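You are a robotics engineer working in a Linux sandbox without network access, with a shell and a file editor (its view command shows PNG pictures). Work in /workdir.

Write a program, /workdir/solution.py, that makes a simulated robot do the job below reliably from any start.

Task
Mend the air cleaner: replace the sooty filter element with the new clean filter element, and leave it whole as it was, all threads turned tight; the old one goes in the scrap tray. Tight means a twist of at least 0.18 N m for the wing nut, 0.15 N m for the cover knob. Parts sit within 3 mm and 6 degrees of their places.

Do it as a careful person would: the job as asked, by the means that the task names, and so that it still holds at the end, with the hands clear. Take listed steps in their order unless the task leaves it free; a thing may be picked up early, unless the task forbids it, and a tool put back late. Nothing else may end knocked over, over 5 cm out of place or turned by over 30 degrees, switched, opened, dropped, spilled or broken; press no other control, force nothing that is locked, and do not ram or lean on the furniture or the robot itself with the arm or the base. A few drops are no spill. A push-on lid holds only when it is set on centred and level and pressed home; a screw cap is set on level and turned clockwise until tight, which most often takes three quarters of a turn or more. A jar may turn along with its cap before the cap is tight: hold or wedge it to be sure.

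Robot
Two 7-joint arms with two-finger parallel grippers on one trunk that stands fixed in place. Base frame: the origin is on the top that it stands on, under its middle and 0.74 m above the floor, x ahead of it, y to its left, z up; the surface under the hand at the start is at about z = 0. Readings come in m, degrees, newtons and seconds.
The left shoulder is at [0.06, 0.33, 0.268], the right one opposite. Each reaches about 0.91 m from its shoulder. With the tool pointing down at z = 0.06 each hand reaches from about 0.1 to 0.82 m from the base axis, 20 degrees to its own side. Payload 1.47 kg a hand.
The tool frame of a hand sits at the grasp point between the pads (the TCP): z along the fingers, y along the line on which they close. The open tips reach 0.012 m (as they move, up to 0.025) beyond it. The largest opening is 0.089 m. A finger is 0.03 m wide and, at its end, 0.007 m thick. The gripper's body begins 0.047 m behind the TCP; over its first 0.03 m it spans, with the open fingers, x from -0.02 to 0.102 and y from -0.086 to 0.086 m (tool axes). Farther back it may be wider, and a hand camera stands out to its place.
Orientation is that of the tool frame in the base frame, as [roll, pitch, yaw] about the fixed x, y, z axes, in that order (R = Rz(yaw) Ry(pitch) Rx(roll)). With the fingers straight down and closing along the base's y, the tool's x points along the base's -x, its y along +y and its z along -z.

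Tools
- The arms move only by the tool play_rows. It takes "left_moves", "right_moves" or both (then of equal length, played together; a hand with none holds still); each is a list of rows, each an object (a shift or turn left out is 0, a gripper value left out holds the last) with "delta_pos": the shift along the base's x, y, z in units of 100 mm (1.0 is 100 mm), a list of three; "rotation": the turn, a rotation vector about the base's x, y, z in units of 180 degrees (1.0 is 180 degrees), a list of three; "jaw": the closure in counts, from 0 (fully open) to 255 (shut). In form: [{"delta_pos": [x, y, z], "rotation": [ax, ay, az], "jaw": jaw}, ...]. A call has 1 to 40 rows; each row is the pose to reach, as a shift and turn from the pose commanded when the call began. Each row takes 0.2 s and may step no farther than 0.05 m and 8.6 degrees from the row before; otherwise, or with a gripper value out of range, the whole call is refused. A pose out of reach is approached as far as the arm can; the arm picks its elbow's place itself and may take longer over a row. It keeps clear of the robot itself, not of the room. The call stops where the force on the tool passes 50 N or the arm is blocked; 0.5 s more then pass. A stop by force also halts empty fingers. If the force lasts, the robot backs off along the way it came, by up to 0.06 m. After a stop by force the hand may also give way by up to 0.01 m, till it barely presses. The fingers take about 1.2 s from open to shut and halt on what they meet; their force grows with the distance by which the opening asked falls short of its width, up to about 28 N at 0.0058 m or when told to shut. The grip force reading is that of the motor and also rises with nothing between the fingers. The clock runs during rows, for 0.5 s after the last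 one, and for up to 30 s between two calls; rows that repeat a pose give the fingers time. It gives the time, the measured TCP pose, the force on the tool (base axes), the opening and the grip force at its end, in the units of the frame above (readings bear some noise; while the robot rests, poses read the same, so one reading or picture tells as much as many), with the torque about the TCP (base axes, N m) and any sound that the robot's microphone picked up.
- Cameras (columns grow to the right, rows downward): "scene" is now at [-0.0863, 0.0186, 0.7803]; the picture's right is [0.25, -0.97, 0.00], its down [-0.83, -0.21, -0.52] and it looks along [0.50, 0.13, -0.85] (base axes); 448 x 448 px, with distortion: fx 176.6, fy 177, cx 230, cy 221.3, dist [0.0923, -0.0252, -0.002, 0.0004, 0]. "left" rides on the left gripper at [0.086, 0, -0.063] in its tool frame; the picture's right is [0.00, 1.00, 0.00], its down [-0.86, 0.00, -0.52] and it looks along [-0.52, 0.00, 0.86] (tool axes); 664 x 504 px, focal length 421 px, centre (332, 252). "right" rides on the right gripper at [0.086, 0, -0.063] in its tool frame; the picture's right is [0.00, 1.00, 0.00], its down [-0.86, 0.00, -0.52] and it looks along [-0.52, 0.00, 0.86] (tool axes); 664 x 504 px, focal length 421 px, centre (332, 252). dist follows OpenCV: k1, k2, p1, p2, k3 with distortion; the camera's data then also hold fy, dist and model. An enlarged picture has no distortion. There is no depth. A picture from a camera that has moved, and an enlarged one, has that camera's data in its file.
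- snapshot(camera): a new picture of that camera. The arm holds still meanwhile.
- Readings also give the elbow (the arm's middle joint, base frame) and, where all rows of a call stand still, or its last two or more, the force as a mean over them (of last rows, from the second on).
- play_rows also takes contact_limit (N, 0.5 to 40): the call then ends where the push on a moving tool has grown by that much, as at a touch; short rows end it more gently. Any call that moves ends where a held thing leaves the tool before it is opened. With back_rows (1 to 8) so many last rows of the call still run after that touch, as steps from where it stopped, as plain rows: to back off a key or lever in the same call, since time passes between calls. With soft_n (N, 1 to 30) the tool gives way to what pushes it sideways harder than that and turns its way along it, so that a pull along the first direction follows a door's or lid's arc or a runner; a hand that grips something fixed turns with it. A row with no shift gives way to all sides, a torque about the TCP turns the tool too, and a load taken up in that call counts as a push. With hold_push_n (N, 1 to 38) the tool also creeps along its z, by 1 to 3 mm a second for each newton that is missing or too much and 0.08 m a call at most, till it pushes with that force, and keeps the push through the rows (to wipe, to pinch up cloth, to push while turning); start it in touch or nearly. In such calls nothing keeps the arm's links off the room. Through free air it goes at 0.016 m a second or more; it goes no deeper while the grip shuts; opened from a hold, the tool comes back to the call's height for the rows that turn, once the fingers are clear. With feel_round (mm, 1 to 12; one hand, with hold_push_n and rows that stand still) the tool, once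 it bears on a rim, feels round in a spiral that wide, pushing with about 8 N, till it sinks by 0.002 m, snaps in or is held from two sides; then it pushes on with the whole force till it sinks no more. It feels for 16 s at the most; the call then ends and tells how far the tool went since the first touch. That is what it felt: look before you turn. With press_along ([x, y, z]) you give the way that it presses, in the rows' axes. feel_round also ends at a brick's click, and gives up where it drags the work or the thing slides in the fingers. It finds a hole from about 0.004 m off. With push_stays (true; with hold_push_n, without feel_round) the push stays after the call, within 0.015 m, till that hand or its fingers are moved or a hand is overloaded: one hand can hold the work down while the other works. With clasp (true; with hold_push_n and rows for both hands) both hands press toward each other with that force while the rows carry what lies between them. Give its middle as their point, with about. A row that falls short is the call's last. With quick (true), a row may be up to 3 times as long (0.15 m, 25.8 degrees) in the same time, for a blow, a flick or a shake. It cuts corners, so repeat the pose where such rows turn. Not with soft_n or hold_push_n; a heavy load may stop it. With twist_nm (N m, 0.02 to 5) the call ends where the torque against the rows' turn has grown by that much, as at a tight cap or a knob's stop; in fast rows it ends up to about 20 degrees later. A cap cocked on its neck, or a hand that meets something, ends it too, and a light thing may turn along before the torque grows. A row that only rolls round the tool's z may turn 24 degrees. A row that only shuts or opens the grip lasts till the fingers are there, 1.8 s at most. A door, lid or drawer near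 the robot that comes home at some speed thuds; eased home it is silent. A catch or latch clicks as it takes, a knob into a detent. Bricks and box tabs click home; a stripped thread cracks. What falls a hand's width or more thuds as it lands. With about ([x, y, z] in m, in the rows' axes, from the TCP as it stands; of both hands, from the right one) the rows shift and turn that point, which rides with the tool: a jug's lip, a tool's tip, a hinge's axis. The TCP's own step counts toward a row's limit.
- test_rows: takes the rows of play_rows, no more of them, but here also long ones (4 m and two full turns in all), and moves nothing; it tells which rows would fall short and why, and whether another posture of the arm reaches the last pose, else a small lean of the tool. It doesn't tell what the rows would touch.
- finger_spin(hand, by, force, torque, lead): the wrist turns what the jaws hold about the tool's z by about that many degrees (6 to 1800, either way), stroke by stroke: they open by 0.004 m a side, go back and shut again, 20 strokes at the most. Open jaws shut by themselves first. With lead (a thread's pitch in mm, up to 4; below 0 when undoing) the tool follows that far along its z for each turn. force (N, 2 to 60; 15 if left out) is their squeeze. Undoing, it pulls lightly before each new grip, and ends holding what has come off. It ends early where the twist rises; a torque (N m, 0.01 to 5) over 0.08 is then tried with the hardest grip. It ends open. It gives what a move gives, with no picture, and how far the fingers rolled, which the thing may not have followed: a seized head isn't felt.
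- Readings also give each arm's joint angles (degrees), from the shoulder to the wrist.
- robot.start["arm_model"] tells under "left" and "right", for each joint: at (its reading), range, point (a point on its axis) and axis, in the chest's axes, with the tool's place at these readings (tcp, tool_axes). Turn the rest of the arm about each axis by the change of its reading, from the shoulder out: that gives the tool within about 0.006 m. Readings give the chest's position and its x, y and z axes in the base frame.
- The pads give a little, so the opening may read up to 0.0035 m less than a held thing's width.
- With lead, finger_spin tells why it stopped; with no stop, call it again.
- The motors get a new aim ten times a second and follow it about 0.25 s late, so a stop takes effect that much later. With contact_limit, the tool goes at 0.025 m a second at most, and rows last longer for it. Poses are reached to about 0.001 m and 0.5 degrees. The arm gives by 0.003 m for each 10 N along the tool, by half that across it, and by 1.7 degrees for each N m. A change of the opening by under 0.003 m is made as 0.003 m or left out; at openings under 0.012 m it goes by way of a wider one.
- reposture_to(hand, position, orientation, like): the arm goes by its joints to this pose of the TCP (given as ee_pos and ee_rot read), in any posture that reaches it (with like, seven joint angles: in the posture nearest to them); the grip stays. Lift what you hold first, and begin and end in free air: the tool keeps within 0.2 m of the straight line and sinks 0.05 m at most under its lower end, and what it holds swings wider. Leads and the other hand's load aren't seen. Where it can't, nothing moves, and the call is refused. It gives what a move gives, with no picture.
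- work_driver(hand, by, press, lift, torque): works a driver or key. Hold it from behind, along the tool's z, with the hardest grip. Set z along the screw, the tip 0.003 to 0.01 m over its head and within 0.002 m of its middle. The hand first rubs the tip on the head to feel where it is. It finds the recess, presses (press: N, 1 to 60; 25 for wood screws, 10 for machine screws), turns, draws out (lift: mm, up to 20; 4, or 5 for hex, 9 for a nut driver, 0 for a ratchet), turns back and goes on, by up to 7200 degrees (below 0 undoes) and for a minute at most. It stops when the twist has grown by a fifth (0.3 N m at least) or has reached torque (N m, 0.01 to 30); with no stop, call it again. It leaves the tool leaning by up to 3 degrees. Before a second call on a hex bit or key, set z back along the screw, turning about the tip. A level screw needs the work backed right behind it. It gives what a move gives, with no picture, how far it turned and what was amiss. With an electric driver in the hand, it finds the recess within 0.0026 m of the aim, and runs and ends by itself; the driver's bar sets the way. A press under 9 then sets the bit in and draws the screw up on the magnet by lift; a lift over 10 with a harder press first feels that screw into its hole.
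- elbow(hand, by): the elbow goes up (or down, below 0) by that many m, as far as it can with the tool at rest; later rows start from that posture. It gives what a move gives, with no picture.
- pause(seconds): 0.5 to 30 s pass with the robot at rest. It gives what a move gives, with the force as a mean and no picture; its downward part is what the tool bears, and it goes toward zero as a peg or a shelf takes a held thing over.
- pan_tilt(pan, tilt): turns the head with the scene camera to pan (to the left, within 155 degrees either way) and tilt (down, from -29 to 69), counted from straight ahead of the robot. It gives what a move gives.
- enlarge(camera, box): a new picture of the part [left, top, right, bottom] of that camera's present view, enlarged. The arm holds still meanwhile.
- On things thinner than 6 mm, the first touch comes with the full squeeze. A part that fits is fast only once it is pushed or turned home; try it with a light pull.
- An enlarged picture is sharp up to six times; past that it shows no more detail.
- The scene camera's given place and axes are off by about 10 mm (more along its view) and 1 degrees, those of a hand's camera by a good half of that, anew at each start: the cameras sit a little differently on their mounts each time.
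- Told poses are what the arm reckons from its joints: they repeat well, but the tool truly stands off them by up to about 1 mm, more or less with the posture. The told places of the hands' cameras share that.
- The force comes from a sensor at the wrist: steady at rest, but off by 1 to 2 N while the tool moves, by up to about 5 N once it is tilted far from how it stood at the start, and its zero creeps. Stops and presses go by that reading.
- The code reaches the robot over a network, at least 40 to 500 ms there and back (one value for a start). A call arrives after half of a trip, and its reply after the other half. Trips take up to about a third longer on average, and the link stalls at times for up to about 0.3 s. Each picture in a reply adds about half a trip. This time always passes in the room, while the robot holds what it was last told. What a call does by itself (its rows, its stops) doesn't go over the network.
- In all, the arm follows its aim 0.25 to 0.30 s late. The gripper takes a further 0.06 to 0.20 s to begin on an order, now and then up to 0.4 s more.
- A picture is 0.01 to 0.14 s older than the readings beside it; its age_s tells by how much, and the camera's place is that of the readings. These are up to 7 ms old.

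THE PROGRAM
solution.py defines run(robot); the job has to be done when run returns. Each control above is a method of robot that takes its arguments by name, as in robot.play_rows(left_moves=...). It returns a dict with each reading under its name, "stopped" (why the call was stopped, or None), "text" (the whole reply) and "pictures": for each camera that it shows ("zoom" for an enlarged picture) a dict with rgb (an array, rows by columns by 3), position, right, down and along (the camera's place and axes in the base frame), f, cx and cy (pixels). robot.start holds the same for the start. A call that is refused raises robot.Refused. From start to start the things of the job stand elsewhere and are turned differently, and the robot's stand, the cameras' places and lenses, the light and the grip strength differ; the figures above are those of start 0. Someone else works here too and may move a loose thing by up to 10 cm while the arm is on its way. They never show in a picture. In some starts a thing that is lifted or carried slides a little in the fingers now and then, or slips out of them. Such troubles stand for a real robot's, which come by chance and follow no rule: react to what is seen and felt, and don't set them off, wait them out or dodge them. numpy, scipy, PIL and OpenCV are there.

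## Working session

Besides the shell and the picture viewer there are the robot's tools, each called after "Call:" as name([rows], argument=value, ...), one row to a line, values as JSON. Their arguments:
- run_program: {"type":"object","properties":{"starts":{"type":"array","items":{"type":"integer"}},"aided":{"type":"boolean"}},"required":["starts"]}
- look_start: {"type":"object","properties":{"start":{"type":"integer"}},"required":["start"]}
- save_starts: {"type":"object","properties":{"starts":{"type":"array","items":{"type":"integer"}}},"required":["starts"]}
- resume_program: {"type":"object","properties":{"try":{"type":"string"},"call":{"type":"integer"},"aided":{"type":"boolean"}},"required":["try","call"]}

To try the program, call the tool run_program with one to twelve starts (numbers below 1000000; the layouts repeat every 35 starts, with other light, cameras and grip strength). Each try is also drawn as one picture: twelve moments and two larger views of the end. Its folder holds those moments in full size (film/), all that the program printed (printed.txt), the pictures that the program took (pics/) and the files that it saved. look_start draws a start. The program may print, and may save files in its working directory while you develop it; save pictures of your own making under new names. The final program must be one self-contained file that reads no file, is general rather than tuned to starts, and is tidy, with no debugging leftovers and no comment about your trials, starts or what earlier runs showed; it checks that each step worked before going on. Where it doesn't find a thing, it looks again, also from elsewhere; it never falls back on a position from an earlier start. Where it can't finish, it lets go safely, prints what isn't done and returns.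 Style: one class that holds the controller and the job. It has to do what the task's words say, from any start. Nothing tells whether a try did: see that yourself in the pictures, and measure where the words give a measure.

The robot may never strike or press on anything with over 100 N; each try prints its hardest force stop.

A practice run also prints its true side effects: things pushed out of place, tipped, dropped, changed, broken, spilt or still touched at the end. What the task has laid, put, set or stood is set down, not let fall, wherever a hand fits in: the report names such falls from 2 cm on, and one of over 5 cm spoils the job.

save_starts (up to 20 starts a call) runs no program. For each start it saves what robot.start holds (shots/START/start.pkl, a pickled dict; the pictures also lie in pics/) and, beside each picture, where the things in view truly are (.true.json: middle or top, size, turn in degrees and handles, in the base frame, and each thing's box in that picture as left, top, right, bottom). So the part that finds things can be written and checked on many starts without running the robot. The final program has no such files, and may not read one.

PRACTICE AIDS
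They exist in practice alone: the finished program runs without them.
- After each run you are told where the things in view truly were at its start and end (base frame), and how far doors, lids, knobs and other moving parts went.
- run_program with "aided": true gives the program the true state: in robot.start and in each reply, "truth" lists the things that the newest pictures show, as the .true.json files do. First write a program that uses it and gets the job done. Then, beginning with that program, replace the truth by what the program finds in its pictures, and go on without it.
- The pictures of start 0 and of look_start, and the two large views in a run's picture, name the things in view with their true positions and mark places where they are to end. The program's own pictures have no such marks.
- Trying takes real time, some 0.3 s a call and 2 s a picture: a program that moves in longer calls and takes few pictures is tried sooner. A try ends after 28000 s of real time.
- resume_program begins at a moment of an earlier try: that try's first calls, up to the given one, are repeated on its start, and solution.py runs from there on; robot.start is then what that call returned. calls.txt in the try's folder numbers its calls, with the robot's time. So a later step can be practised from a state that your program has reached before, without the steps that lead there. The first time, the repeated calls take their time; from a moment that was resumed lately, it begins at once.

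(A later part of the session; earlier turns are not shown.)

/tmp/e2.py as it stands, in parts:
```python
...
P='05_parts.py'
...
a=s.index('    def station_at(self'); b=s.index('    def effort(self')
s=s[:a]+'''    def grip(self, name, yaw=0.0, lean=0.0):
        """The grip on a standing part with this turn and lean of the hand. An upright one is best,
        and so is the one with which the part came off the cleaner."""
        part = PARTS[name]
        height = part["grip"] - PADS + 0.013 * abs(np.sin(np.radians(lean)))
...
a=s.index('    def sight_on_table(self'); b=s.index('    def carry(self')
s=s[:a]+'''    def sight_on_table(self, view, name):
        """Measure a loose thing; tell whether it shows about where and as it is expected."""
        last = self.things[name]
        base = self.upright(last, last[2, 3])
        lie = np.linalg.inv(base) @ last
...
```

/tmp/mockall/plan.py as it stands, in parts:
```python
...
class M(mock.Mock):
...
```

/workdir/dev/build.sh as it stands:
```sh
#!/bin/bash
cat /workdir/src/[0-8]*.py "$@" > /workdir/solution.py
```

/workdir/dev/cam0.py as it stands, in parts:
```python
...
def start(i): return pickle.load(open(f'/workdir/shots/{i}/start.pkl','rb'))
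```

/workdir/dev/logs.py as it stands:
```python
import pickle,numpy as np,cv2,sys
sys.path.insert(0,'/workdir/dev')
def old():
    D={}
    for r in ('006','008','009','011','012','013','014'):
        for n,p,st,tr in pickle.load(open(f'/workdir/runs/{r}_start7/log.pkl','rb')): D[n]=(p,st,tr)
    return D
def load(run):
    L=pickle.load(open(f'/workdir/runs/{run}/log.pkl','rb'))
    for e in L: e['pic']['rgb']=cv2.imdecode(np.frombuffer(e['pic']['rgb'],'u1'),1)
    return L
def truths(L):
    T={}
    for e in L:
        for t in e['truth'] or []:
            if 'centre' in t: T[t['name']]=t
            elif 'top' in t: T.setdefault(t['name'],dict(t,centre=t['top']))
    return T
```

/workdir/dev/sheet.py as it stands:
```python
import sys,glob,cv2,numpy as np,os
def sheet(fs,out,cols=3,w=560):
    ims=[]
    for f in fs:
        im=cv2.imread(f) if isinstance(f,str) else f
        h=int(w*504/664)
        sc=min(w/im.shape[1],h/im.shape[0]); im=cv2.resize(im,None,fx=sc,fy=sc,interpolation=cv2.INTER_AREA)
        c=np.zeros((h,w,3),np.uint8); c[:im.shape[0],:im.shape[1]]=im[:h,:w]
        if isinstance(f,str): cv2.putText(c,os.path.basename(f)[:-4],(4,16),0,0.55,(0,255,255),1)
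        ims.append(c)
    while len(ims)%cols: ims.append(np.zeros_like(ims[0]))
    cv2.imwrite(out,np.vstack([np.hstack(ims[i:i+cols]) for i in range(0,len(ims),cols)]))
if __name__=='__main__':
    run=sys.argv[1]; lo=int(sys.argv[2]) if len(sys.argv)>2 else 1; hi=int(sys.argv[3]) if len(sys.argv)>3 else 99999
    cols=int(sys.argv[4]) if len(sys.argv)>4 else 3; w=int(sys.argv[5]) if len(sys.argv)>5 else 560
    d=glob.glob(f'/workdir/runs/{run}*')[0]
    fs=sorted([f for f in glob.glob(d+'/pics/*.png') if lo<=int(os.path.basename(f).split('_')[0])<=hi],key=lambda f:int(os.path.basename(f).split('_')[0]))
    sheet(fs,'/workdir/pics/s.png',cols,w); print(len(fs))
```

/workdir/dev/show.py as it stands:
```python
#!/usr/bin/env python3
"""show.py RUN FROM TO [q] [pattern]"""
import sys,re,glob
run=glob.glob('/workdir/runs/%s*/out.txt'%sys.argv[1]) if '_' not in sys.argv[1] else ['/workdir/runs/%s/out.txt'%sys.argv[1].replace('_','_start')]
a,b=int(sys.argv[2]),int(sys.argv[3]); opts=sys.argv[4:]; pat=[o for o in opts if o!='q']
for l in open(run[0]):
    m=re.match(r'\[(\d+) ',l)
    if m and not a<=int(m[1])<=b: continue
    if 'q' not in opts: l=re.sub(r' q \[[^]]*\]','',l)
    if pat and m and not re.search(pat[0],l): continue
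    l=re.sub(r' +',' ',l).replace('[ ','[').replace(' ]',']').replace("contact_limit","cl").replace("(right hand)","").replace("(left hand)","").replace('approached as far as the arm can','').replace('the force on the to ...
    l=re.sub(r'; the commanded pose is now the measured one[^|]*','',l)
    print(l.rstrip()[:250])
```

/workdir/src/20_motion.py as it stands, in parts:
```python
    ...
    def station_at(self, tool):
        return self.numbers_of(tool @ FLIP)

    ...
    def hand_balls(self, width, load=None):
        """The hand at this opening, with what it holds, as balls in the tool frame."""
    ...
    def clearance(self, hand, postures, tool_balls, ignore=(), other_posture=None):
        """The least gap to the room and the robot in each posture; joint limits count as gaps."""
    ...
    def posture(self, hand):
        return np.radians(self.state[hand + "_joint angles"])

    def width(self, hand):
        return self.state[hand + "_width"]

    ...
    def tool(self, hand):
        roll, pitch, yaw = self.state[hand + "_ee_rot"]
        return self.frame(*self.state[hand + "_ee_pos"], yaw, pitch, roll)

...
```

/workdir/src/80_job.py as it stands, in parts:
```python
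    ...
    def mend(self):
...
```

View /workdir/pics/s.png

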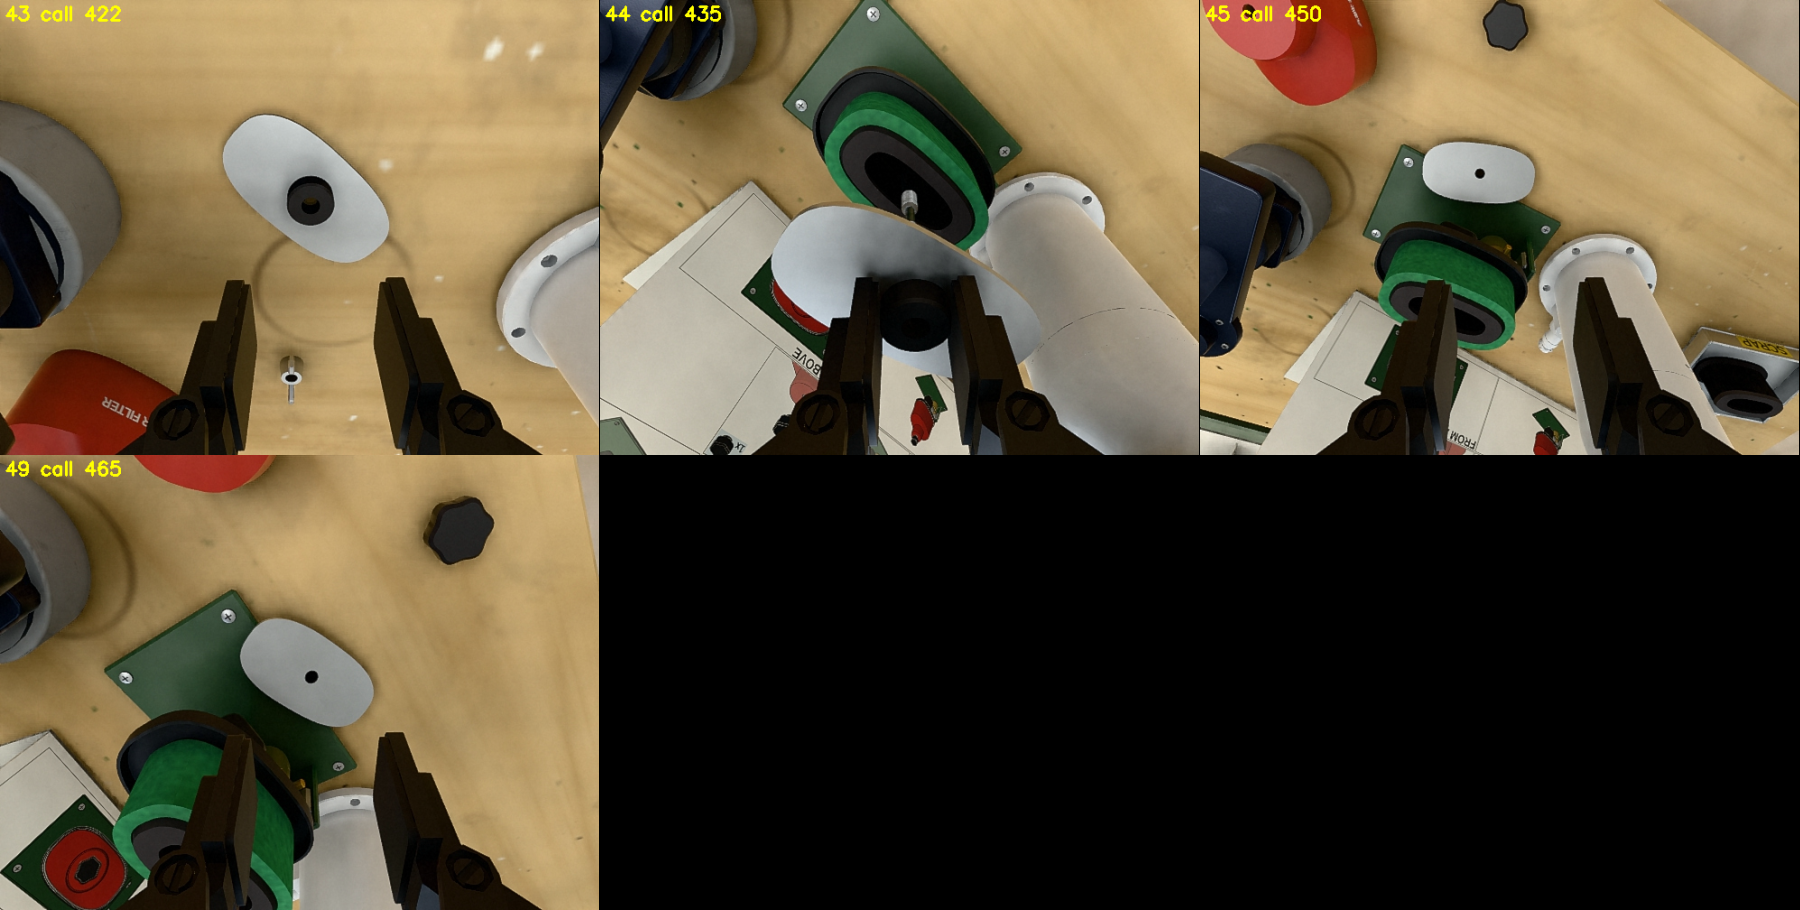

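```bash
cd /workdir; cat dev/mock.py; cat src/30_vision.py
```

```text
import sys,numpy as np,pickle
sys.path.insert(0,'/workdir/dev')
from kin0 import *
class Mock:
    class Refused(Exception): pass
    def __init__(s,i):
        s.start=pickle.load(open(f'/workdir/shots/{i}/start.pkl','rb')); st=s.start
        s.A={h:Arm(st['arm_model'][h],np.array(st['chest position'])) for h in('left','right')}
        s.q={h:np.radians(st[h+'_joint angles']) for h in s.A}; s.w={h:0.0888 for h in s.A}; s.t=0; s.rng=np.random.default_rng(i); s.nrep=0
    def reply(s):
        r={'time':s.t,'stopped':None,'text':''}
        for h in s.A:
            p,R,_,_=s.A[h].fk(s.q[h]); r[h+'_ee_pos']=list(p); r[h+'_ee_rot']=list(Rot.from_matrix(R).as_euler('xyz',degrees=True))
            r[h+'_joint angles']=np.degrees(s.q[h]).round(1).tolist(); r[h+'_width']=s.w[h]; r[h+'_wrist_force']=[0,0,0]
        return r
    def play_rows(s,left_moves=None,right_moves=None,**k):
        h='left' if left_moves else 'right'; p0,R0,_,_=s.A[h].fk(s.q[h]); lp=np.zeros(3); lr=np.zeros(3)
        for r in left_moves or right_moves:
            d=np.array(r['delta_pos'])/10; rv=np.array(r['rotation'])*np.pi
            assert np.linalg.norm(d-lp)<0.0501 and np.degrees((Rot.from_rotvec(rv)*Rot.from_rotvec(lr).inv()).magnitude())<24.1,(d-lp,rv,lr); lp=d; lr=rv
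            s.q[h]=s.A[h].follow(s.q[h],p0+d,Rot.from_rotvec(rv).as_matrix()@R0,n=2); s.t+=0.2
            if 'jaw' in r: s.w[h]=0.0888*(1-r['jaw']/255)
        s.t+=0.8; return s.reply()
    def reposture_to(s,hand,position,orientation,like):
        s.t+=2.5; s.nrep+=1
        s.q[hand]=s.A[hand].follow(np.radians(like)+s.rng.normal(0,0.06,7),np.array(position),Rot.from_euler('xyz',orientation,degrees=True).as_matrix(),n=4); return s.reply()
    def snapshot(s,camera): return {'pictures':{camera:{'rgb':np.zeros((2,2,3),'u1')}}}

    # ------------------------------------------------------------------ pictures

    def look(self, hand):
        """Let the arm settle and take a picture with the hand's camera."""
        self.call("pause", seconds=0.5)
        self.aim[hand] = self.tool(hand)
        return self.view_of(hand, self.call("snapshot", camera=hand)["pictures"][hand])

    def view_of(self, hand, picture):
        """A hand's picture with what is needed to interpret it."""
        told, tool, width = np.eye(4), self.tool(hand), self.width(hand)
        told[:3] = np.transpose([picture[key] for key in ("right", "down", "along", "position")])
        lens = self.lenses.setdefault(hand, self.apply(np.linalg.inv(tool), told[:3, 3]))
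        told[:3, 3] = self.apply(tool, lens)
        focal = picture["f"], picture.get("fy", picture["f"])
        view = {"hand": hand, "told": told, "tool": tool, "focal": np.array(focal, float),
                "middle": np.array([picture["cx"], picture["cy"]]) - 0.5,
                "dist": picture.get("dist"),
                "rgb": cv2.GaussianBlur(picture["rgb"].astype(np.float32), (0, 0), 0.8),
                "balls": [], "fingers": [], "held": []}
        for arm in SIDE:
            centres, radii, link = self.balls_now(arm)
            shown = link < (7 if arm == hand else 8)
            view["balls"] += list(zip(centres[shown], radii[shown]))
        reach = self.tip_reach(width)
        for side in (1, -1):
            view["fingers"] += [
                (tool @ self.frame(0, side * (width / 2 + 0.005), reach - 0.03), (0.0155, 0.005, 0.03)),
                (tool @ self.frame(0, side * (width / 2 + 0.022), reach - 0.062), (0.012, 0.02, 0.03))]
        if self.loads[hand]:
            view["held"].append((self.loads[hand][0], tool @ self.loads[hand][1]))
        height, breadth = view["rgb"].shape[:2]
        pixels = np.stack(np.meshgrid(np.arange(1.5, breadth, 4), np.arange(1.5, height, 4)), -1)
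        flat = (pixels - view["middle"]) / view["focal"]
        if view["dist"] is not None:
            flat = cv2.undistortPoints(flat.reshape(-1, 1, 2), np.eye(3),
                                       np.array(view["dist"], float)).reshape(flat.shape)
        rays = np.concatenate([flat, np.ones_like(flat[..., :1])], axis=-1)
        view["rays"] = rays / np.linalg.norm(rays, axis=-1, keepdims=True)
        view["colours"] = self.colour_maps(view)
        return view

    def eye(self, view):
        return view["told"] @ self.mounts.get(view["hand"], np.eye(4))

    def project(self, view, points, eye=None):
        eye = self.eye(view) if eye is None else eye
        local = (points - eye[:3, 3]) @ eye[:3, :3]
        flat = np.clip(local[..., :2] / np.maximum(local[..., 2:], 1e-3), -2.5, 2.5)
        if view["dist"] is not None:
            k1, k2, p1, p2, k3 = view["dist"]
            x, y = flat[..., 0], flat[..., 1]
            square = x * x + y * y
            bent = np.minimum(square, (view["rays"][0, 0, 2] ** -2 - 1) * 1.1)
            gain = 1 + bent * (k1 + bent * (k2 + bent * k3))
            flat = np.stack([x * gain + 2 * p1 * x * y + p2 * (square + 2 * x * x),
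                             y * gain + 2 * p2 * x * y + p1 * (square + 2 * y * y)], axis=-1)
        return (flat * view["focal"] + view["middle"]).astype(np.float32)

    def free_range(self, view, ignore=()):
        """How far each ray of a view runs before the robot or a known thing stops it."""
        eye = self.eye(view)
        slack = 0.001 if view["hand"] in self.mounts else 0.008
        rays = view["rays"] @ eye[:3, :3].T
        depth = np.full(rays.shape[:2], 9.0)
        for centre, radius in view["balls"]:
            along = rays @ (centre - eye[:3, 3])
            miss = np.sum((centre - eye[:3, 3]) ** 2) - along ** 2
            hit = (miss < (radius + slack) ** 2) & (along > 0)
            depth[hit] = np.minimum(depth[hit], along[hit] - radius)
        boxes = [(pose, np.add(half, rounding))
                 for pose, half, rounding in self.room(ignore, view["held"])]
        for pose, half in boxes + view["fingers"]:
            origin = (eye[:3, 3] - pose[:3, 3]) @ pose[:3, :3]
            slopes = 1 / (rays @ pose[:3, :3] + 1e-12)
            span = np.add(half, slack) * np.abs(slopes)
            enter, leave = (-origin * slopes - span).max(-1), (-origin * slopes + span).min(-1)
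            hit = (enter < leave) & (leave > 0)
            depth[hit] = np.minimum(depth[hit], enter[hit])
        return depth.astype(np.float32)

    def in_sight(self, view, depth, points, pixels):
        column, row = np.moveaxis(pixels // 4, -1, 0).astype(int)
        inside = (row >= 1) & (row < len(depth) - 1) & (column >= 1) & (column < len(depth[0]) - 1)
        distance = np.linalg.norm(points - self.eye(view)[:3, 3], axis=-1)
        return inside & (depth[row * inside, column * inside] > distance - 0.004)

    @staticmethod
    def ramp(values, zero, one):
        return np.clip((values - zero) / (one - zero), 0, 1)

    def colour_maps(self, view):
        """How much each pixel looks like each material, judged against the table's wood."""
        logs = np.log(view["rgb"] + 10)
        eye = self.eye(view)
        rays = view["rays"] @ eye[:3, :3].T
        ground = eye[:3, 3] + rays * eye[2, 3] / np.maximum(-rays[..., 2:], 1e-3)
        sample = logs[1::4, 1::4][:rays.shape[0], :rays.shape[1]]
        warm, cool = sample[..., 0] - sample[..., 1], sample[..., 2] - sample[..., 1]
        wooden = (np.abs(warm - 0.18) < 0.16) & (np.abs(cool + 0.42) < 0.16)
        wooden &= (sample[..., 1] > 4.2) & (np.abs(ground[..., 1]) < 0.6)
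        wooden &= np.abs(ground[..., 0] - 0.2) < 0.35
        if wooden.sum() > 300:
            self.wood[view["hand"]] = np.median(sample[wooden], axis=0)
        logs -= self.wood.get(view["hand"], np.log([200, 165, 112])).astype(np.float32)
        light, warm, cool = logs.mean(axis=2), logs[..., 0] - logs[..., 1], logs[..., 2] - logs[..., 1]
        ramp, bluish = self.ramp, cool - 0.2 * np.maximum(light, -0.6)
        red, green = ramp(warm, 0.3, 0.45), ramp(-warm - 0.5 * cool, 0.08, 0.16) * ramp(warm, -0.15, -0.22)
        wood = ramp(np.abs(bluish), 0.15, 0.09) * ramp(np.abs(warm), 0.14, 0.08) * ramp(light, -0.8, -0.6)
        yellow = ramp(bluish, -0.25, -0.45) * (1 - red) * (1 - green)
        dark = np.maximum(ramp(light, -0.55, -0.8) * (1 - red) * (1 - green), yellow)
        pale = ramp(bluish - warm, 0.22, 0.34) * ramp(light, -1.0, -0.7) * (1 - green)
        printed = cv2.morphologyEx(pale, cv2.MORPH_CLOSE, np.ones((41, 41), np.uint8))
        return {"wood": wood, "around": wood, "red": red, "green": green, "base": green,
                "steel": (1 - wood) * (1 - red) * (1 - green), "dark": dark, "yellow": yellow, "pale": pale, "paper": printed * (1 - wood)}

    # ------------------------------------------------------------------ finding things by colour

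    @staticmethod
    def oval(half_length, half_breadth, squareness, count):
        """Evenly spaced points on a rounded rectangle."""
        angles = np.linspace(0, 2 * np.pi, 721)
        points = np.stack([np.cos(angles), np.sin(angles)], axis=1)
        points /= np.sum(np.abs(points) ** squareness, axis=1, keepdims=True) ** (1 / squareness)
        points *= half_length, half_breadth
        run = np.append(0, np.cumsum(np.linalg.norm(np.diff(points, axis=0), axis=1)))
        marks = (np.arange(count) + 0.5) * run[-1] / count
        return np.stack([np.interp(marks, run, column) for column in points.T], axis=1)

    def layer(self, views, depths, colour, xs, ys, z, hopeful=False):
        """A level slice through the scene: how far the views agree on a colour at each point."""
        points = np.stack([*np.meshgrid(xs, ys), np.full((len(ys), len(xs)), z)], axis=-1)
        total, count, best = (np.zeros(points.shape[:2], np.float32) for _ in range(3))
        for view, depth in zip(views, depths):
            pixels = self.project(view, points)
            seen = self.in_sight(view, depth, points, pixels)
            value = cv2.remap(view["colours"][colour], pixels, None, cv2.INTER_LINEAR) * seen
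            total, count, best = total + value, count + seen, np.maximum(best, value)
        if hopeful:
            return np.where(count > 0, best, np.float32(0.45))
        return (total + 0.1) / (count + 0.25)

    def search(self, name, views, area=WORK_AREA, facing=None, odds=None):
        """The pose in an area at which a standing thing matches the colours best, and its score.
        It may have to face a place, and a map of the table may weight the score."""
        cell = float(np.clip(PARTS[name]["size"][0] / 22, 0.003, 0.008))
        pad = int((PARTS[name]["size"][0] * 0.62 + 0.04) / cell)
        xs, ys = (np.arange(area[k] - pad * cell, area[k + 2] + pad * cell, cell) for k in (0, 1))
        depths = [self.free_range(view, (name,)) for view in views]
        rings = []
        for colour, height, length, breadth, squareness, *shift in PARTS[name]["colours"]:
            hopeful = colour in ("around", "base")
            rings.append((colour == "around", self.oval(length, breadth, squareness, 24) + (0, sum(shift)),
                          self.layer(views, depths, colour, xs, ys, height, hopeful)))
        rows, columns = len(ys) - 2 * pad, len(xs) - 2 * pad
        places = np.stack(np.meshgrid(xs[pad:-pad], ys[pad:-pad]), axis=-1)
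        squares = ((places - WORK_AREA[:2]) / CELL).astype(np.float32)
        weights = 1 if odds is None else cv2.remap(odds, squares, None, cv2.INTER_LINEAR)
        best = (0.0, np.eye(4))
        for yaw in np.arange(0, PARTS[name]["period"], 4 if facing is not None else 6):
            turn, sums, counts = self.frame(yaw=yaw)[:2, :2], np.zeros((2, rows, columns), np.float32), [0, 0]
            for outside, ring, layer in rings:
                for column, row in np.round(ring @ turn.T / cell).astype(int) + pad:
                    sums[int(outside)] += layer[row:row + rows, column:column + columns]
                counts[int(outside)] += len(ring)
            scores = weights * (sums[0] / counts[0]) ** 2 * (0.4 + 0.6 * sums[1] / counts[1])
            if facing is not None:
                away = places - facing[:2, 3]
                distance = np.linalg.norm(away, axis=-1)
                scores *= (away @ turn[:, 1] > 0.6 * distance + 0.02) & (distance < 0.42)
            row, column = np.unravel_index(scores.argmax(), scores.shape)
            if scores[row, column] > best[0]:
                best = float(scores[row, column]), self.frame(*places[row, column], 0, yaw)
        return best[1], best[0]
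```

```bash
cd /workdir; cat src/35_edges.py; for s in 0 4 6 11; do echo == $s; awk '/TAKE .* (nut|knob) True/{n++} /FIT (nut|knob) True/{print "--"} 1' runs/033_start$s/out.txt | grep -B22 -E 'FIT (nut|knob) True' | grep -oE "Tz [-0-9.]+|FIT.*" | tr '\n' ' '; echo; done
```

```text
    # ------------------------------------------------------------------ measuring by edges

    def shape(self, name):
        """A part's edges as pairs of close points, its solids as stacks of slices, and points all
        over its surface."""
        if name not in self.shapes:
            edges, solids, cloud = [], [], []
            for solid in PARTS[name]["solids"]:
                pose, rings = self.frame(*solid.get("at", ())), np.array(solid["rings"])
                hole = solid.get("hole")
                outlines = [*rings, (rings[-1, 0], *hole)] if hole else rings
                for z, length, breadth, squareness in () if "ragged" in solid else outlines:
                    count = int(np.clip(12 * round((length + breadth) * 120), 24, 96))
                    ring = self.oval(length, breadth, squareness, 8 * count)
                    ring *= 1 + solid.get("lobes", 0) * np.cos(6 * np.arctan2(ring[:, 1:], ring[:, :1]))
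                    ring = self.apply(pose, np.insert(ring, 2, z, axis=1))
                    edges.append(ring.reshape(count, 8, 3)[:, 3:5])
                levels = np.linspace(rings[0, 0], rings[-1, 0], 1 + int(np.ceil(np.ptp(rings[:, 0]) / 0.004)))
                slices = [np.interp(levels, rings[:, 0], column) for column in rings.T]
                solids.append((pose, *slices, hole))
                ends = [np.linspace(ring, (ring[0], *(hole or (0.002, 0.002, 2))), 4)[1:]
                        for ring in rings[[0, -1]]]
                cloud += [self.apply(pose, np.insert(self.oval(*oval, 40), 2, z, axis=1))
                          for z, *oval in (*zip(*slices), *np.concatenate(ends))]
            self.shapes[name] = np.concatenate(edges), solids, np.concatenate(cloud)
        return self.shapes[name]

    def hidden(self, points, origin, scene):
        """Which points the parts of a scene hide from an eye at the origin."""
        hidden = np.zeros(len(points), bool)
        for name, pose in scene:
            for own, levels, length, breadth, squareness, hole in self.shape(name)[1]:
                back = np.linalg.inv(pose @ own)
                local = self.apply(back, points)
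                ray = self.apply(back, origin) - local
                share = (levels - local[:, 2:]) / (ray[:, 2:] + 1e-12)
                lengths = np.linalg.norm(ray, axis=1, keepdims=True)
                if len(levels) > 1 and np.any(np.abs(ray[:, 2:]) < 0.4 * lengths):
                    share = np.geomspace(0.0006, 2 * length.max(), 28) / lengths
                    z = local[:, 2:] + share * ray[:, 2:]
                    length, breadth, squareness = (np.interp(z, levels, size, 1e-3, 1e-3)
                                                   for size in (length, breadth, squareness))
                x, y = (np.abs(local[:, k, None] + share * ray[:, k, None]) for k in (0, 1))
                inside = (share > 0.002) & (share < 1) & (x < length) & (y < breadth)
                inside &= ((x / (length - 2e-4)) ** squareness
                           + (y / (breadth - 2e-4)) ** squareness < 1)
                if hole:
                    inside &= (x / (hole[0] + 2e-4)) ** hole[2] + (y / (hole[1] + 2e-4)) ** hole[2] > 1
                hidden |= inside.any(axis=1)
        return hidden

    def shown_edges(self, view, depth, group, pose, around, most=1000):
        """The edges of a group of parts that a view shows, in the group's frame, and their normals
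        in the picture."""
        edges = np.concatenate([self.apply(own, self.shape(name)[0]) for name, own in group])
        edges = edges[::1 + len(edges) // (2 * most)]
        points = self.apply(pose, edges)
        pixels = self.project(view, points)
        shown = self.in_sight(view, depth, points[:, 0], pixels[:, 0])
        scene = [(name, pose @ own) for name, own in group] + list(around)
        shown[shown] = ~self.hidden(points[shown, 0], self.eye(view)[:3, 3], scene)
        along = pixels[shown, 1] - pixels[shown, 0]
        along /= np.linalg.norm(along, axis=1, keepdims=True) + 1e-9
        return edges[shown].mean(axis=1), along[:, ::-1] * [1, -1]

    @staticmethod
    def slopes(view):
        """How the colour changes along x and along y, as a share of the brightness."""
        if "slopes" not in view:
            scale = 1 / (8 * (view["rgb"].mean(axis=2, keepdims=True) + 40))
            view["slopes"] = [cv2.Sobel(view["rgb"], -1, dx, 1 - dx) for dx in (1, 0)], 8 * scale[..., 0]
        return view["slopes"]

    def grain(self, view, blur):
        """The direction of the edges near each pixel, as a vector at the double angle."""
        if ("grain", blur) not in view:
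            (across, down), scale = self.slopes(view)
            xx, yy, xy = (cv2.GaussianBlur((a * b).sum(axis=2) * scale ** 2, (0, 0), blur)
                          for a, b in ((across, across), (down, down), (across, down)))
            view["grain", blur] = np.stack([xx - yy, 2 * xy], -1) / (xx + yy + 0.06)[..., None]
        return view["grain", blur]

    def agreement(self, view, pixels, normals, blur):
        """How well the picture's edges run along the expected ones, summed over the last axis."""
        double = np.stack([normals[:, 0] ** 2 - normals[:, 1] ** 2, 2 * normals.prod(axis=1)], 1)
        found = cv2.remap(self.grain(view, blur), pixels, None, cv2.INTER_LINEAR)
        return found.reshape(len(pixels), -1) @ double.ravel()

    def edge_offsets(self, view, pixels, normals, reach):
        """How far along each normal the nearest clear edge lies; NaN where there is none."""
        steps = np.arange(-reach - 0.5, reach + 1, 0.5)
        line = (pixels[:, None] + steps[:, None] * normals[:, None]).astype(np.float32)
        (across, down), scale = self.slopes(view)
        across, down, scale = (cv2.remap(image, line, None, cv2.INTER_CUBIC)
                               for image in (across, down, scale))
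        cos, sin = normals[:, 0, None, None], normals[:, 1, None, None]
        slope = np.linalg.norm(across * cos + down * sin, axis=2)
        skew = np.linalg.norm(down * cos - across * sin, axis=2)
        before, middle, after = slope[:, :-2], slope[:, 1:-1], slope[:, 2:]
        strength = (slope * scale * (slope > 1.6 * skew))[:, 1:-1] * (middle >= before) * (middle > after)
        merit = np.sqrt(strength) * (strength > 0.15) * np.exp(-(steps[1:-1] / reach) ** 2)
        rows, best = np.arange(len(pixels)), merit.argmax(axis=1)
        before, middle, after = before[rows, best], middle[rows, best], after[rows, best]
        offsets = steps[1:-1][best] + 0.25 * (after - before) / (2 * middle - before - after + 1e-9)
        return np.where(merit[rows, best] > 0, offsets, np.nan)

    def align(self, views, depths, group, pose, around, reach):
        """The best match on a grid of shifts along x, y and z and turns about z and y."""
        pixel = min(np.linalg.norm(self.eye(view)[:3, 3] - pose[:3, 3]) / view["focal"][0]
                    for view in views)
        turn = np.degrees(2 * pixel / PARTS[group[0][0]]["size"][0])
        reach, best = np.array(reach[:5], float), (-1.0, pose)
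        for blur in (2.5, 1.2):
            steps = 1.3 * blur * np.array([pixel, pixel, 1.7 * pixel, 1.3 * turn, 2 * turn])
            counts = np.minimum(np.ceil(reach / steps), 16).astype(int)
            marks = [np.linspace(-far, far, 2 * count + 1) for far, count in zip(reach, counts)]
            shifts = np.array(list(itertools.product(*marks[:3]))) @ pose[:3, :3].T
            pose, best = best[1], (-1.0, best[1])
            for yaw, pitch in itertools.product(*marks[3:]):
                turned = pose @ self.frame(yaw=yaw, pitch=pitch)
                total, count = np.zeros(len(shifts)), 10
                for view, depth in zip(views, depths):
                    points, normals = self.shown_edges(view, depth, group, turned, around, 120)
                    if len(points):
                        pixels = self.project(view, self.apply(turned, points) + shifts[:, None])
                        total += self.agreement(view, pixels, normals, blur)
                        count += len(points)
                if total.max() / count > best[0]:
                    best = total.max() / count, self.frame(*shifts[total.argmax()]) @ turned
            reach = reach / np.maximum(counts, 1)
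        return best[1]

    def refine(self, views, depths, group, pose, around, spread, start):
        """Least squares on the edges: the pose, and the share of its edges that were found."""
        basis = np.diag(spread)[spread > 0]
        numbers = self.numbers_of(np.linalg.inv(pose) @ start)[spread > 0] / spread[spread > 0]
        for reach in (4, 3, 2, 2):
            poses = [pose @ self.frame(*(numbers + step) @ basis)
                     for step in (0, *0.02 * np.eye(len(basis)))]
            rows, offsets = [np.zeros((0, len(basis)))], [np.zeros(0)]
            for view, depth in zip(views, depths):
                points, normals = self.shown_edges(view, depth, group, poses[0], around)
                if len(points):
                    pixels = self.project(view, np.array([self.apply(p, points) for p in poses]))
                    offsets.append(self.edge_offsets(view, pixels[0], normals, reach))
                    rows.append(np.sum((pixels[1:] - pixels[0]) * normals, axis=2).T / 0.02)
            rows, offsets = np.concatenate(rows), np.concatenate(offsets)
            found = np.isfinite(offsets)
            rows, offsets, step = rows[found], offsets[found], np.zeros(len(basis))
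            for _ in range(4):
                errors = offsets - rows @ step
                weighted = rows.T * np.maximum(0, 1 - (errors / reach) ** 2) ** 2 / 4
                step = np.linalg.solve(weighted @ rows + np.eye(len(basis)),
                                       weighted @ offsets - numbers)
            numbers += step
        return pose @ self.frame(*numbers @ basis), np.sum(np.abs(errors) < 1) / (len(found) + 10)

    def measure(self, views, group, pose, reach, around=(), ignore=()):
        """Fit a rigid group of parts to the edges in some views. reach tells how far the given
        pose may be off along x, y and z and about z, y and x. Returns the pose and its merit."""
        ignore = [*ignore, *(name for name, _ in (*group, *around))]
        depths = [self.free_range(view, ignore) for view in views]
        start = self.align(views, depths, group, pose, around, reach)
        return self.refine(views, depths, group, pose, around, np.array(reach) / 2, start)
== 0
Tz 0.03 Tz 0.01 Tz -0.01 Tz 0.0 Tz 0.06 Tz 0.02 Tz -0.06 Tz 0.11 Tz 0.09 Tz 0.06 Tz 0.02 Tz -0.02 Tz 0.22 Tz 0.31 Tz 0.42 Tz 0.0 Tz 0.0 Tz 0.0 FIT nut True Tz 0.03 Tz 0.01 Tz 0.03 Tz 0.01 Tz 0.08 Tz 0.0 Tz -0.1 Tz 0.1 Tz 0.17 Tz 0.13 Tz 0.24 Tz 0.19 Tz 0.23 Tz 0.25 Tz 0.26 Tz 0.01 Tz 0.0 Tz 0.0 FIT knob True 
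== 4
Tz 0.14 Tz 0.19 Tz 0.18 Tz 0.13 Tz 0.11 Tz 0.04 Tz 0.05 Tz 0.02 Tz -0.02 Tz -0.05 Tz 0.17 Tz 0.28 Tz 0.25 Tz 0.28 Tz 0.38 Tz -0.02 Tz -0.02 Tz -0.02 FIT nut True Tz -0.04 Tz -0.01 Tz -0.08 Tz -0.03 Tz -0.07 Tz 0.13 Tz -0.05 Tz 0.14 Tz 0.22 Tz 0.27 Tz 0.11 Tz 0.36 Tz 0.18 Tz 0.43 Tz 0.33 Tz -0.02 Tz -0.03 Tz -0.03 FIT knob True 
== 6
Tz 0.04 Tz 0.02 Tz 0.08 Tz 0.02 Tz -0.14 Tz 0.08 Tz 0.22 Tz 0.25 Tz 0.12 Tz 0.2 Tz 0.18 Tz 0.38 Tz 0.28 Tz 0.48 Tz 0.42 Tz 0.02 Tz 0.01 Tz 0.01 FIT nut True Tz 0.0 Tz 0.04 Tz 0.04 Tz 0.06 Tz 0.01 Tz 0.04 Tz 0.03 Tz 0.11 Tz 0.02 Tz -0.16 Tz 0.14 Tz 0.11 Tz 0.21 Tz 0.31 Tz 0.4 Tz 0.03 Tz 0.02 Tz 0.01 FIT knob True 
== 11
Tz 0.02 Tz 0.05 Tz 0.02 Tz -0.06 Tz 0.14 Tz 0.15 Tz 0.19 Tz 0.18 Tz 0.18 Tz 0.2 Tz 0.19 Tz 0.31 Tz 0.28 Tz 0.36 Tz 0.32 Tz 0.01 Tz 0.0 Tz 0.0 FIT nut True Tz 0.03 Tz 0.01 Tz 0.02 Tz 0.02 Tz 0.01 Tz 0.0 Tz 0.08 Tz -0.02 Tz -0.08 Tz 0.09 Tz 0.01 Tz 0.13 Tz 0.13 Tz 0.31 Tz 0.37 Tz 0.01 Tz 0.0 Tz 0.0 FIT knob True 
```

```bash
cd /workdir; python3 dev/show.py 033_0 478 505 | cut -c1-200; python3 dev/show.py 033_4 625 648 | cut -c1-200;  grep -n -i -E "torque|twist|tight" runs/033_start0/printed.txt | head; ls runs/033_start0; cat runs/033_start0/printed.txt | head
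```

```text
[478 1040 1293] play r 11 [0.1497 -0.0297 0.1956 165.] w 0.0308 27.8 F [-1.8 -3.8 1.5] Tz -0.01
[479 1042 1296] play r 8 {'twist_nm': 0.12} [0.1511 -0.0303 0.1951 -15.3] w 0.0304 27.7 F [3.3 -5.9 1.6] Tz 0.03
[480 1047 1302] play r 11 [0.1498 -0.0297 0.1951 165.2] w 0.0304 27.9 F [-0.8 -4.2 1.6] Tz 0.0
[481 1050 1308] play r 8 {'twist_nm': 0.12} [0.151 -0.0303 0.1948 -15.1] w 0.0304 27.8 F [0.5 -7. 2.2] Tz 0.03
[482 1055 1313] play r 11 [0.1496 -0.0298 0.1953 165.] w 0.0304 28.1 F [-1.5 -3.8 1.6] Tz 0.0
[483 1058 1320] play r 8 {'twist_nm': 0.12} [0.1514 -0.0303 0.1951 -15.4] w 0.0304 28.0 F [3.7 -6.5 2.9] Tz 0.0
[484 1062 1328] play r 11 [0.1497 -0.0297 0.1954 165.] w 0.0304 28.0 F [-0.9 -3.5 1.9] Tz 0.02
[485 1065 1334] play r 8 {'twist_nm': 0.12} [0.151 -0.03 0.1953 -15.1] w 0.0304 27.9 F [0.2 -6.5 2.2] Tz 0.03
[486 1070 1342] play r 11 [0.1496 -0.0297 0.1955 165.1] w 0.0304 27.9 F [-1.4 -4.4 1.9] Tz 0.01
[487 1072 1347] play r 8 {'twist_nm': 0.12} [0.1509 -0.03 0.1952 -15.1] w 0.0304 28.4 F [0.7 -6.3 2.3] Tz 0.03
[488 1077 1352] play r 11 [0.1494 -0.0295 0.1954 164.9] w 0.0304 27.7 F [-0.8 -3.2 1.6] Tz 0.01
[489 1080 1356] play r 8 {'twist_nm': 0.12} [0.1513 -0.0302 0.1955 -15.] w 0.0304 28.0 F [3.2 -5.3 1.] Tz 0.08
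[490 1084 1360] play r 11 [0.1498 -0.0295 0.1954 165.2] w 0.0304 27.6 F [-1.2 -3.6 1.2] Tz 0.0
[491 1086 1362] play r 8 {'twist_nm': 0.12} [0.1499 -0.0294 0.1954 151.4] w 0.0304 28.0 F [-1.3 -3.7 2.2] Tz -0.1 stopped in row 3 : TWIST
[492 1087 1363] play r 1 [0.1498 -0.0293 0.1954 147.7] w 0.0304 27.6 F [0.5 -0.6 1.] Tz 0.1
[493 1088 1365] play r 1 [0.1499 -0.0293 0.1954 143.8] w 0.0304 28.1 F [-0.9 -2.7 2.6] Tz 0.17
[494 1089 1366] play r 1 [0.1499 -0.0293 0.1954 139.6] w 0.0304 27.9 F [1.3 4.2 0.1] Tz 0.13
[495 1090 1367] play r 1 [0.15 -0.0293 0.1953 135.8] w 0.0304 27.8 F [-1.1 -3.2 3.5] Tz 0.24
[496 1091 1369] play r 1 [0.1501 -0.0293 0.1953 131.9] w 0.0304 28.2 F [2.1 4. -0.3] Tz 0.19
[497 1092 1370] play r 1 [0.1501 -0.0293 0.1952 128.1] w 0.0304 28.2 F [0.6 2.2 -0.3] Tz 0.23
[498 1093 1372] play r 1 [0.1502 -0.0293 0.1952 124.1] w 0.0304 28.3 F [1.7 3. -0.2] Tz 0.25
[499 1094 1373] play r 1 [0.1502 -0.0293 0.1952 120.2] w 0.0304 27.8 F [2.4 3. 0.1] Tz 0.26
[500 1096 1374] play r 1 [0.1502 -0.0292 0.1951 119.5] w 0.046 0.1 F [0. 0.4 -0.3] Tz 0.01
[501 1097 1375] play r 3 [0.1498 -0.0294 0.2309 119.5] w 0.046 0.1 F [-0.2 0.6 -0.4] Tz 0.0
[502 1098 1376] play r 1 [0.1501 -0.0289 0.2323 119.5] w 0.046 0.0 F [0.1 0.7 0.] Tz 0.0
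[504 1100 1378] look 46 right [0.15 -0.0291 0.2322 119.5 0. 0.2]
[504 1100 1379] measure cleaner shift [0. -0.5 -0.4 0. 0. 0.] merit 0.88 err [0.9 1. -0. -0.3] 0.2s
[504 1100 1379] measure knob shift [0.2 0.2 -0.3 17.9 0. 0.] merit 0.88 err [0.7 0.9 -0.3 -0.2] 0.1s
[504 1100 1379] FIT knob True
[505 1103 1381] play r 4 [0.1503 -0.0299 0.3697 119.4] w 0.046 0.0 F [-0.4 0.5 0.] Tz 0.0
DONE
[625 1430 1991] play r 11 [0.0999 -0.1197 0.1952 -134.5] w 0.0313 28.4 F [-1.5 1.3 -1.7] Tz 0.0
[626 1433 2006] play r 8 {'twist_nm': 0.12} [0.0998 -0.12 0.1947 45.2] w 0.0313 27.6 F [1.6 -0.4 -1.6] Tz -0.04
[627 1438 2015] play r 11 [0.1 -0.1199 0.1957 -134.5] w 0.0313 27.3 F [-1. 0.5 -1.5] Tz -0.05
[628 1441 2026] play r 8 {'twist_nm': 0.12} [0.0999 -0.12 0.1952 45.2] w 0.0313 27.9 F [-0.9 0.3 -1.4] Tz -0.04
[629 1445 2035] play r 11 [0.1 -0.1199 0.1956 -134.8] w 0.0313 27.8 F [1. -0.3 -1.5] Tz -0.01
[630 1448 2045] play r 8 {'twist_nm': 0.12} [0.0997 -0.12 0.1949 45.5] w 0.0313 28.1 F [-0.7 0.3 -1.7] Tz -0.08
[631 1453 2053] play r 11 [0.0999 -0.1196 0.1954 -134.5] w 0.0313 27.7 F [-0.6 1.6 -1.9] Tz -0.03
[632 1454 2056] play r 8 {'twist_nm': 0.12} [0.0999 -0.1197 0.1954 -146.8] w 0.0313 28.0 F [0.2 -0.8 -0.8] Tz -0.07 stopped in row 2 : TWIST
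[633 1455 2059] play r 1 [0.1 -0.1197 0.1954 -150.3] w 0.0313 27.6 F [0.2 1.9 -1.9] Tz 0.13
[634 1456 2062] play r 1 [0.1 -0.1197 0.1954 -154.2] w 0.0313 28.2 F [1.9 -2.5 -1.1] Tz -0.05
[635 1458 2065] play r 1 [0.1 -0.1198 0.1953 -158.3] w 0.0308 27.8 F [1.7 1.7 -1.6] Tz 0.14
[636 1459 2069] play r 1 [0.1 -0.1197 0.1953 -162.2] w 0.0308 27.8 F [0.7 -1.4 -1.2] Tz 0.22
[637 1460 2072] play r 1 [0.1 -0.1197 0.1952 -165.9] w 0.0308 27.9 F [1.1 -0.4 -1.5] Tz 0.27
[638 1461 2074] play r 1 [0.0999 -0.1198 0.1951 -170.] w 0.0308 27.9 F [1.7 -2.8 -1.] Tz 0.11
[639 1462 2077] play r 1 [0.0999 -0.1198 0.195 -173.9] w 0.0313 28.3 F [0.8 -0.6 -1.3] Tz 0.36
[640 1463 2079] play r 1 [0.0999 -0.1198 0.1948 -177.8] w 0.0313 27.9 F [2.1 -2. -1.9] Tz 0.18
[641 1464 2082] play r 1 [0.0999 -0.1199 0.1949 178.5] w 0.0313 28.1 F [1.5 1.1 -2.] Tz 0.43
[642 1466 2084] play r 1 [0.0999 -0.1199 0.195 174.3] w 0.0313 27.6 F [3. 2.1 -1.8] Tz 0.33
[643 1467 2087] play r 1 [0.0997 -0.1197 0.1955 173.6] w 0.0464 0.0 F [1.5 -0.4 -1.9] Tz -0.02
[644 1469 2088] play r 3 [0.1005 -0.1199 0.2306 173.6] w 0.0464 0.0 F [1.4 -0.4 -1.8] Tz -0.03
[645 1470 2090] play r 1 [0.1005 -0.1197 0.2324 173.6] w 0.0464 0.2 F [1.4 -0.5 -1.9] Tz -0.03
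[647 1471 2094] look 67 right [0.1004 -0.1197 0.2322 173.6 0. -0.2]
[647 1471 2094] measure cleaner shift [0. 0.5 -0.3 -0. 0. 0.] merit 0.92 err [-0.3 0.2 -0. 0.2] 0.2s
[647 1471 2094] measure knob shift [0.1 0.1 -0.2 11.6 0. 0.] merit 0.78 err [-0.3 0. -0.2 -0.2] 0.2s
[647 1471 2094] FIT knob True
[648 1475 2099] play r 4 [0.1007 -0.1198 0.3705 173.6] w 0.0464 0.1 F [1.3 -0.4 -2.1] Tz -0.02
DONE
calls.txt
film
film.png
log.pkl
out.txt
pics
printed.txt
solution.py
```

```bash
cd /workdir; dev/build.sh; cat > dev/t32.py <<'E'
import sys; sys.path[:0]=['/workdir','/workdir/dev']
import plan as P,numpy as np,solution as S
class K(P.J):
    on=False
    def call(self,c,**a):
        r=super().call(c,**a)
        if self.on and c in('play_rows','reposture_to'):
            h=a.get('hand') or ('left' if 'left_moves' in a else 'right'); print('  ',c[:4],h,self.station_at(self.tool(h)).round(3),np.round(self.state[h+'_joint angles']),'gap',self.clearance(h,self.posture(h)[None],self.hand_balls(self.width(h))).round(3),flush=True)
        return r
    def fit(self,hand):
        r=super().fit(hand); self.on=True; return r
    def best_route(self,*a):
        r=super().best_route(*a)
        if self.on: print('route cost %.1f gap %.3f'%r[:2],r[3][:5,:4].round(2).tolist())
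        return r
    def approach(self,*a,**k):
        r=super().approach(*a,**k)
        if r is None and self.on: sys.exit()
        return r
s=int(sys.argv[1]); r=P.M(s); j=K(r); j.s=s; j.notes=[]; j.placed=[]; j.span=0; j.mend(); print(j.notes)
E
cd dev; OMP_NUM_THREADS=1 timeout 400 python3 t32.py 15 2>&1 | cut -c1-260 | head -60; python3 -c "
import pickle; print(pickle.load(open('/workdir/shots/15/start.pkl','rb'))['arm_model']['right']['range'])"
```

```text
route cost 161.5 gap -0.048 [[0.05, -0.17, 0.23, 90.0], [0.05, -0.17, 0.29, 90.0], [0.02, -0.01, 0.29, 45.0], [-0.02, 0.16, 0.29, 0.0], [-0.02, 0.16, 0.13, 0.0]]
route cost 118.2 gap -0.039 [[0.05, -0.17, 0.23, 90.0], [0.02, -0.23, 0.28, 93.33], [0.04, 0.01, 0.28, 29.85], [-0.05, 0.15, 0.34, 17.24], [-0.02, 0.16, 0.13, 0.0]]
route cost 0.7 gap 0.026 [[0.05, -0.17, 0.23, 90.0], [0.05, -0.17, 0.37, 90.0], [0.05, -0.17, 0.37, 90.0], [0.05, -0.17, 0.37, 90.0], [0.05, -0.17, 0.37, 90.0]]
   play right [ 0.05 -0.17  0.37 90.    0.   -0.  ] [159. -72. -21. 134. -22. 116.  53.] gap [0.026]
   repo right [-0.02  0.16  0.37  0.    0.    0.  ] [118.   5. -20.  88.   2.  87.  98.] gap [0.074]
route cost 5.4 gap 0.010 [[-0.02, 0.16, 0.37, 0.0], [-0.02, 0.16, 0.37, 0.0], [-0.02, 0.16, 0.37, 0.0], [-0.02, 0.16, 0.37, 0.0], [-0.02, 0.16, 0.13, 0.0]]
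route cost 4.5 gap 0.015 [[-0.02, 0.16, 0.37, 0.0], [-0.05, 0.23, 0.45, 5.41], [-0.02, 0.02, 0.42, 25.66], [-0.01, 0.17, 0.42, -7.38], [-0.02, 0.16, 0.13, 0.0]]
   play right [-0.043  0.226  0.439  5.686  0.16  -0.132] [102.  47. -17.   8.  15. 125.  93.] gap [0.029]
   play right [-0.003  0.161  0.413 -7.107  0.16  -0.132] [ 92.  67.  -9. -33.  15. 145. 108.] gap [-0.106]
   play right [-0.015  0.152  0.122  0.273  0.16  -0.132] [ 89. 120. -12. -76.  15. 134. 105.] gap [-0.255]
   play right [-0.015  0.152  0.122  0.273  0.16  -0.132] [ 89. 120. -12. -76.  15. 134. 105.] gap [-0.255]
   play right [-0.02   0.16   0.129 -0.     0.    -0.   ] [ 90. 118. -12. -73.  15. 134. 106.] gap [-0.248]
   play right [-0.02   0.16   0.094 -0.     0.    -0.   ] [ 89. 124. -13. -75.  14. 130. 106.] gap [-0.254]
   play right [-0.02   0.16   0.049 -0.     0.    -0.   ] [ 88. 130. -14. -76.  13. 124. 105.] gap [-0.258]
   play right [-0.02   0.16   0.049 -0.     0.    -0.   ] [ 88. 130. -14. -76.  13. 124. 105.] gap [-0.258]
   play right [-0.02   0.16   0.129 -0.     0.    -0.   ] [ 90. 118. -12. -73.  15. 134. 106.] gap [-0.248]
route cost 8347.3 gap -0.389 [[-0.02, 0.16, 0.13, 0.0], [-0.02, 0.16, 0.32, 0.0], [0.02, -0.0, 0.32, 135.0], [0.05, -0.17, 0.32, 270.0], [0.05, -0.17, 0.26, 270.0]]
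route cost 444.1 gap -0.125 [[-0.02, 0.16, 0.13, 0.0], [-0.05, 0.28, 0.38, -34.28], [0.08, 0.03, 0.31, -12.77], [0.03, -0.24, 0.32, -87.36], [0.05, -0.17, 0.26, -90.0]]
route cost 629.9 gap -0.159 [[-0.02, 0.16, 0.13, 0.0], [-0.01, 0.2, 0.54, 33.58], [0.1, 0.15, 0.4, 22.17], [0.0, 0.14, 0.39, 1.59], [0.07, 0.07, 0.39, 0.0]]
route cost 407.1 gap -0.126 [[-0.02, 0.16, 0.13, 0.0], [-0.04, 0.27, 0.41, 0.64], [0.01, 0.03, 0.33, -23.66], [0.15, -0.14, 0.39, 13.28], [0.07, 0.07, 0.37, 0.0]]
route cost 686.9 gap -0.172 [[-0.02, 0.16, 0.13, 0.0], [0.02, 0.25, 0.43, -14.62], [0.14, -0.15, 0.45, -35.55], [0.29, -0.51, 0.46, -60.24], [0.3, -0.55, 0.46, -40.0]]
route cost 8347.3 gap -0.389 [[-0.02, 0.16, 0.13, 0.0], [-0.02, 0.16, 0.32, 0.0], [0.02, -0.0, 0.32, 135.0], [0.05, -0.17, 0.32, 270.0], [0.05, -0.17, 0.26, 270.0]]
route cost 351.9 gap -0.100 [[-0.02, 0.16, 0.13, 0.0], [0.08, 0.36, 0.31, -53.35], [0.14, 0.01, 0.3, 121.1], [0.14, -0.24, 0.26, 211.38], [0.05, -0.17, 0.26, 270.0]]
route cost 462.1 gap -0.135 [[-0.02, 0.16, 0.13, 0.0], [-0.1, 0.27, 0.44, 6.81], [0.14, -0.11, 0.44, 1.83], [0.02, -0.02, 0.43, 11.81], [0.07, 0.07, 0.39, 0.0]]
route cost 506.4 gap -0.142 [[-0.02, 0.16, 0.13, 0.0], [-0.01, 0.22, 0.49, 0.16], [-0.13, 0.13, 0.36, 25.67], [-0.1, 0.14, 0.44, 29.34], [-0.11, 0.16, 0.37, 0.0]]
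route cost 524.1 gap -0.148 [[-0.02, 0.16, 0.13, 0.0], [-0.07, 0.28, 0.44, 84.61], [0.36, -0.03, 0.46, -10.5], [0.43, -0.42, 0.47, 29.62], [0.38, -0.4, 0.46, -10.0]]
route cost 8347.3 gap -0.389 [[-0.02, 0.16, 0.13, 0.0], [-0.02, 0.16, 0.32, 0.0], [0.02, -0.0, 0.32, 135.0], [0.05, -0.17, 0.32, 270.0], [0.05, -0.17, 0.26, 270.0]]
route cost 545.7 gap -0.136 [[-0.02, 0.16, 0.13, 0.0], [-0.06, 0.31, 0.34, 67.3], [0.06, -0.09, 0.36, 120.43], [-0.03, -0.12, 0.3, 343.65], [0.05, -0.17, 0.26, 270.0]]
route cost 480.2 gap -0.136 [[-0.02, 0.16, 0.13, 0.0], [0.07, 0.25, 0.49, 49.91], [0.0, 0.13, 0.33, 94.56], [-0.02, 0.18, 0.44, -41.47], [0.07, 0.16, 0.39, 0.0]]
route cost 540.8 gap -0.133 [[-0.02, 0.16, 0.13, 0.0], [0.01, 0.36, 0.36, -56.7], [-0.25, 0.24, 0.39, -32.2], [-0.04, 0.28, 0.45, 16.34], [-0.02, 0.16, 0.37, 0.0]]
route cost 557.6 gap -0.153 [[-0.02, 0.16, 0.13, 0.0], [0.11, 0.3, 0.42, 2.03], [0.22, -0.27, 0.48, -54.54], [0.29, -0.48, 0.47, -93.54], [0.3, -0.55, 0.46, -40.0]]
route cost 8347.3 gap -0.389 [[-0.02, 0.16, 0.13, 0.0], [-0.02, 0.16, 0.32, 0.0], [0.02, -0.0, 0.32, 135.0], [0.05, -0.17, 0.32, 270.0], [0.05, -0.17, 0.26, 270.0]]
route cost 472.1 gap -0.122 [[-0.02, 0.16, 0.13, 0.0], [0.12, 0.36, 0.23, 40.95], [-0.03, 0.02, 0.32, 67.49], [-0.13, -0.16, 0.34, 309.33], [0.05, -0.17, 0.26, 270.0]]
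[[-175.0, 175.0], [-116.0, 118.0], [-175.0, 175.0], [-3.0, 181.0], [-175.0, 175.0], [-95.0, 178.0], [-175.0, 175.0]]
```

```bash
cd /workdir; python3 - <<'E'
import sys; sys.path.insert(0,'dev')
from sheet import sheet
import cv2
ims=[cv2.imread(f'dev/cache/{s}.png') for s in (15,18,25,6,9,34)]
print(ims[0].shape)
sheet(ims,'pics/s.png',3,640)
E
```

```text
(520, 640, 3)
```

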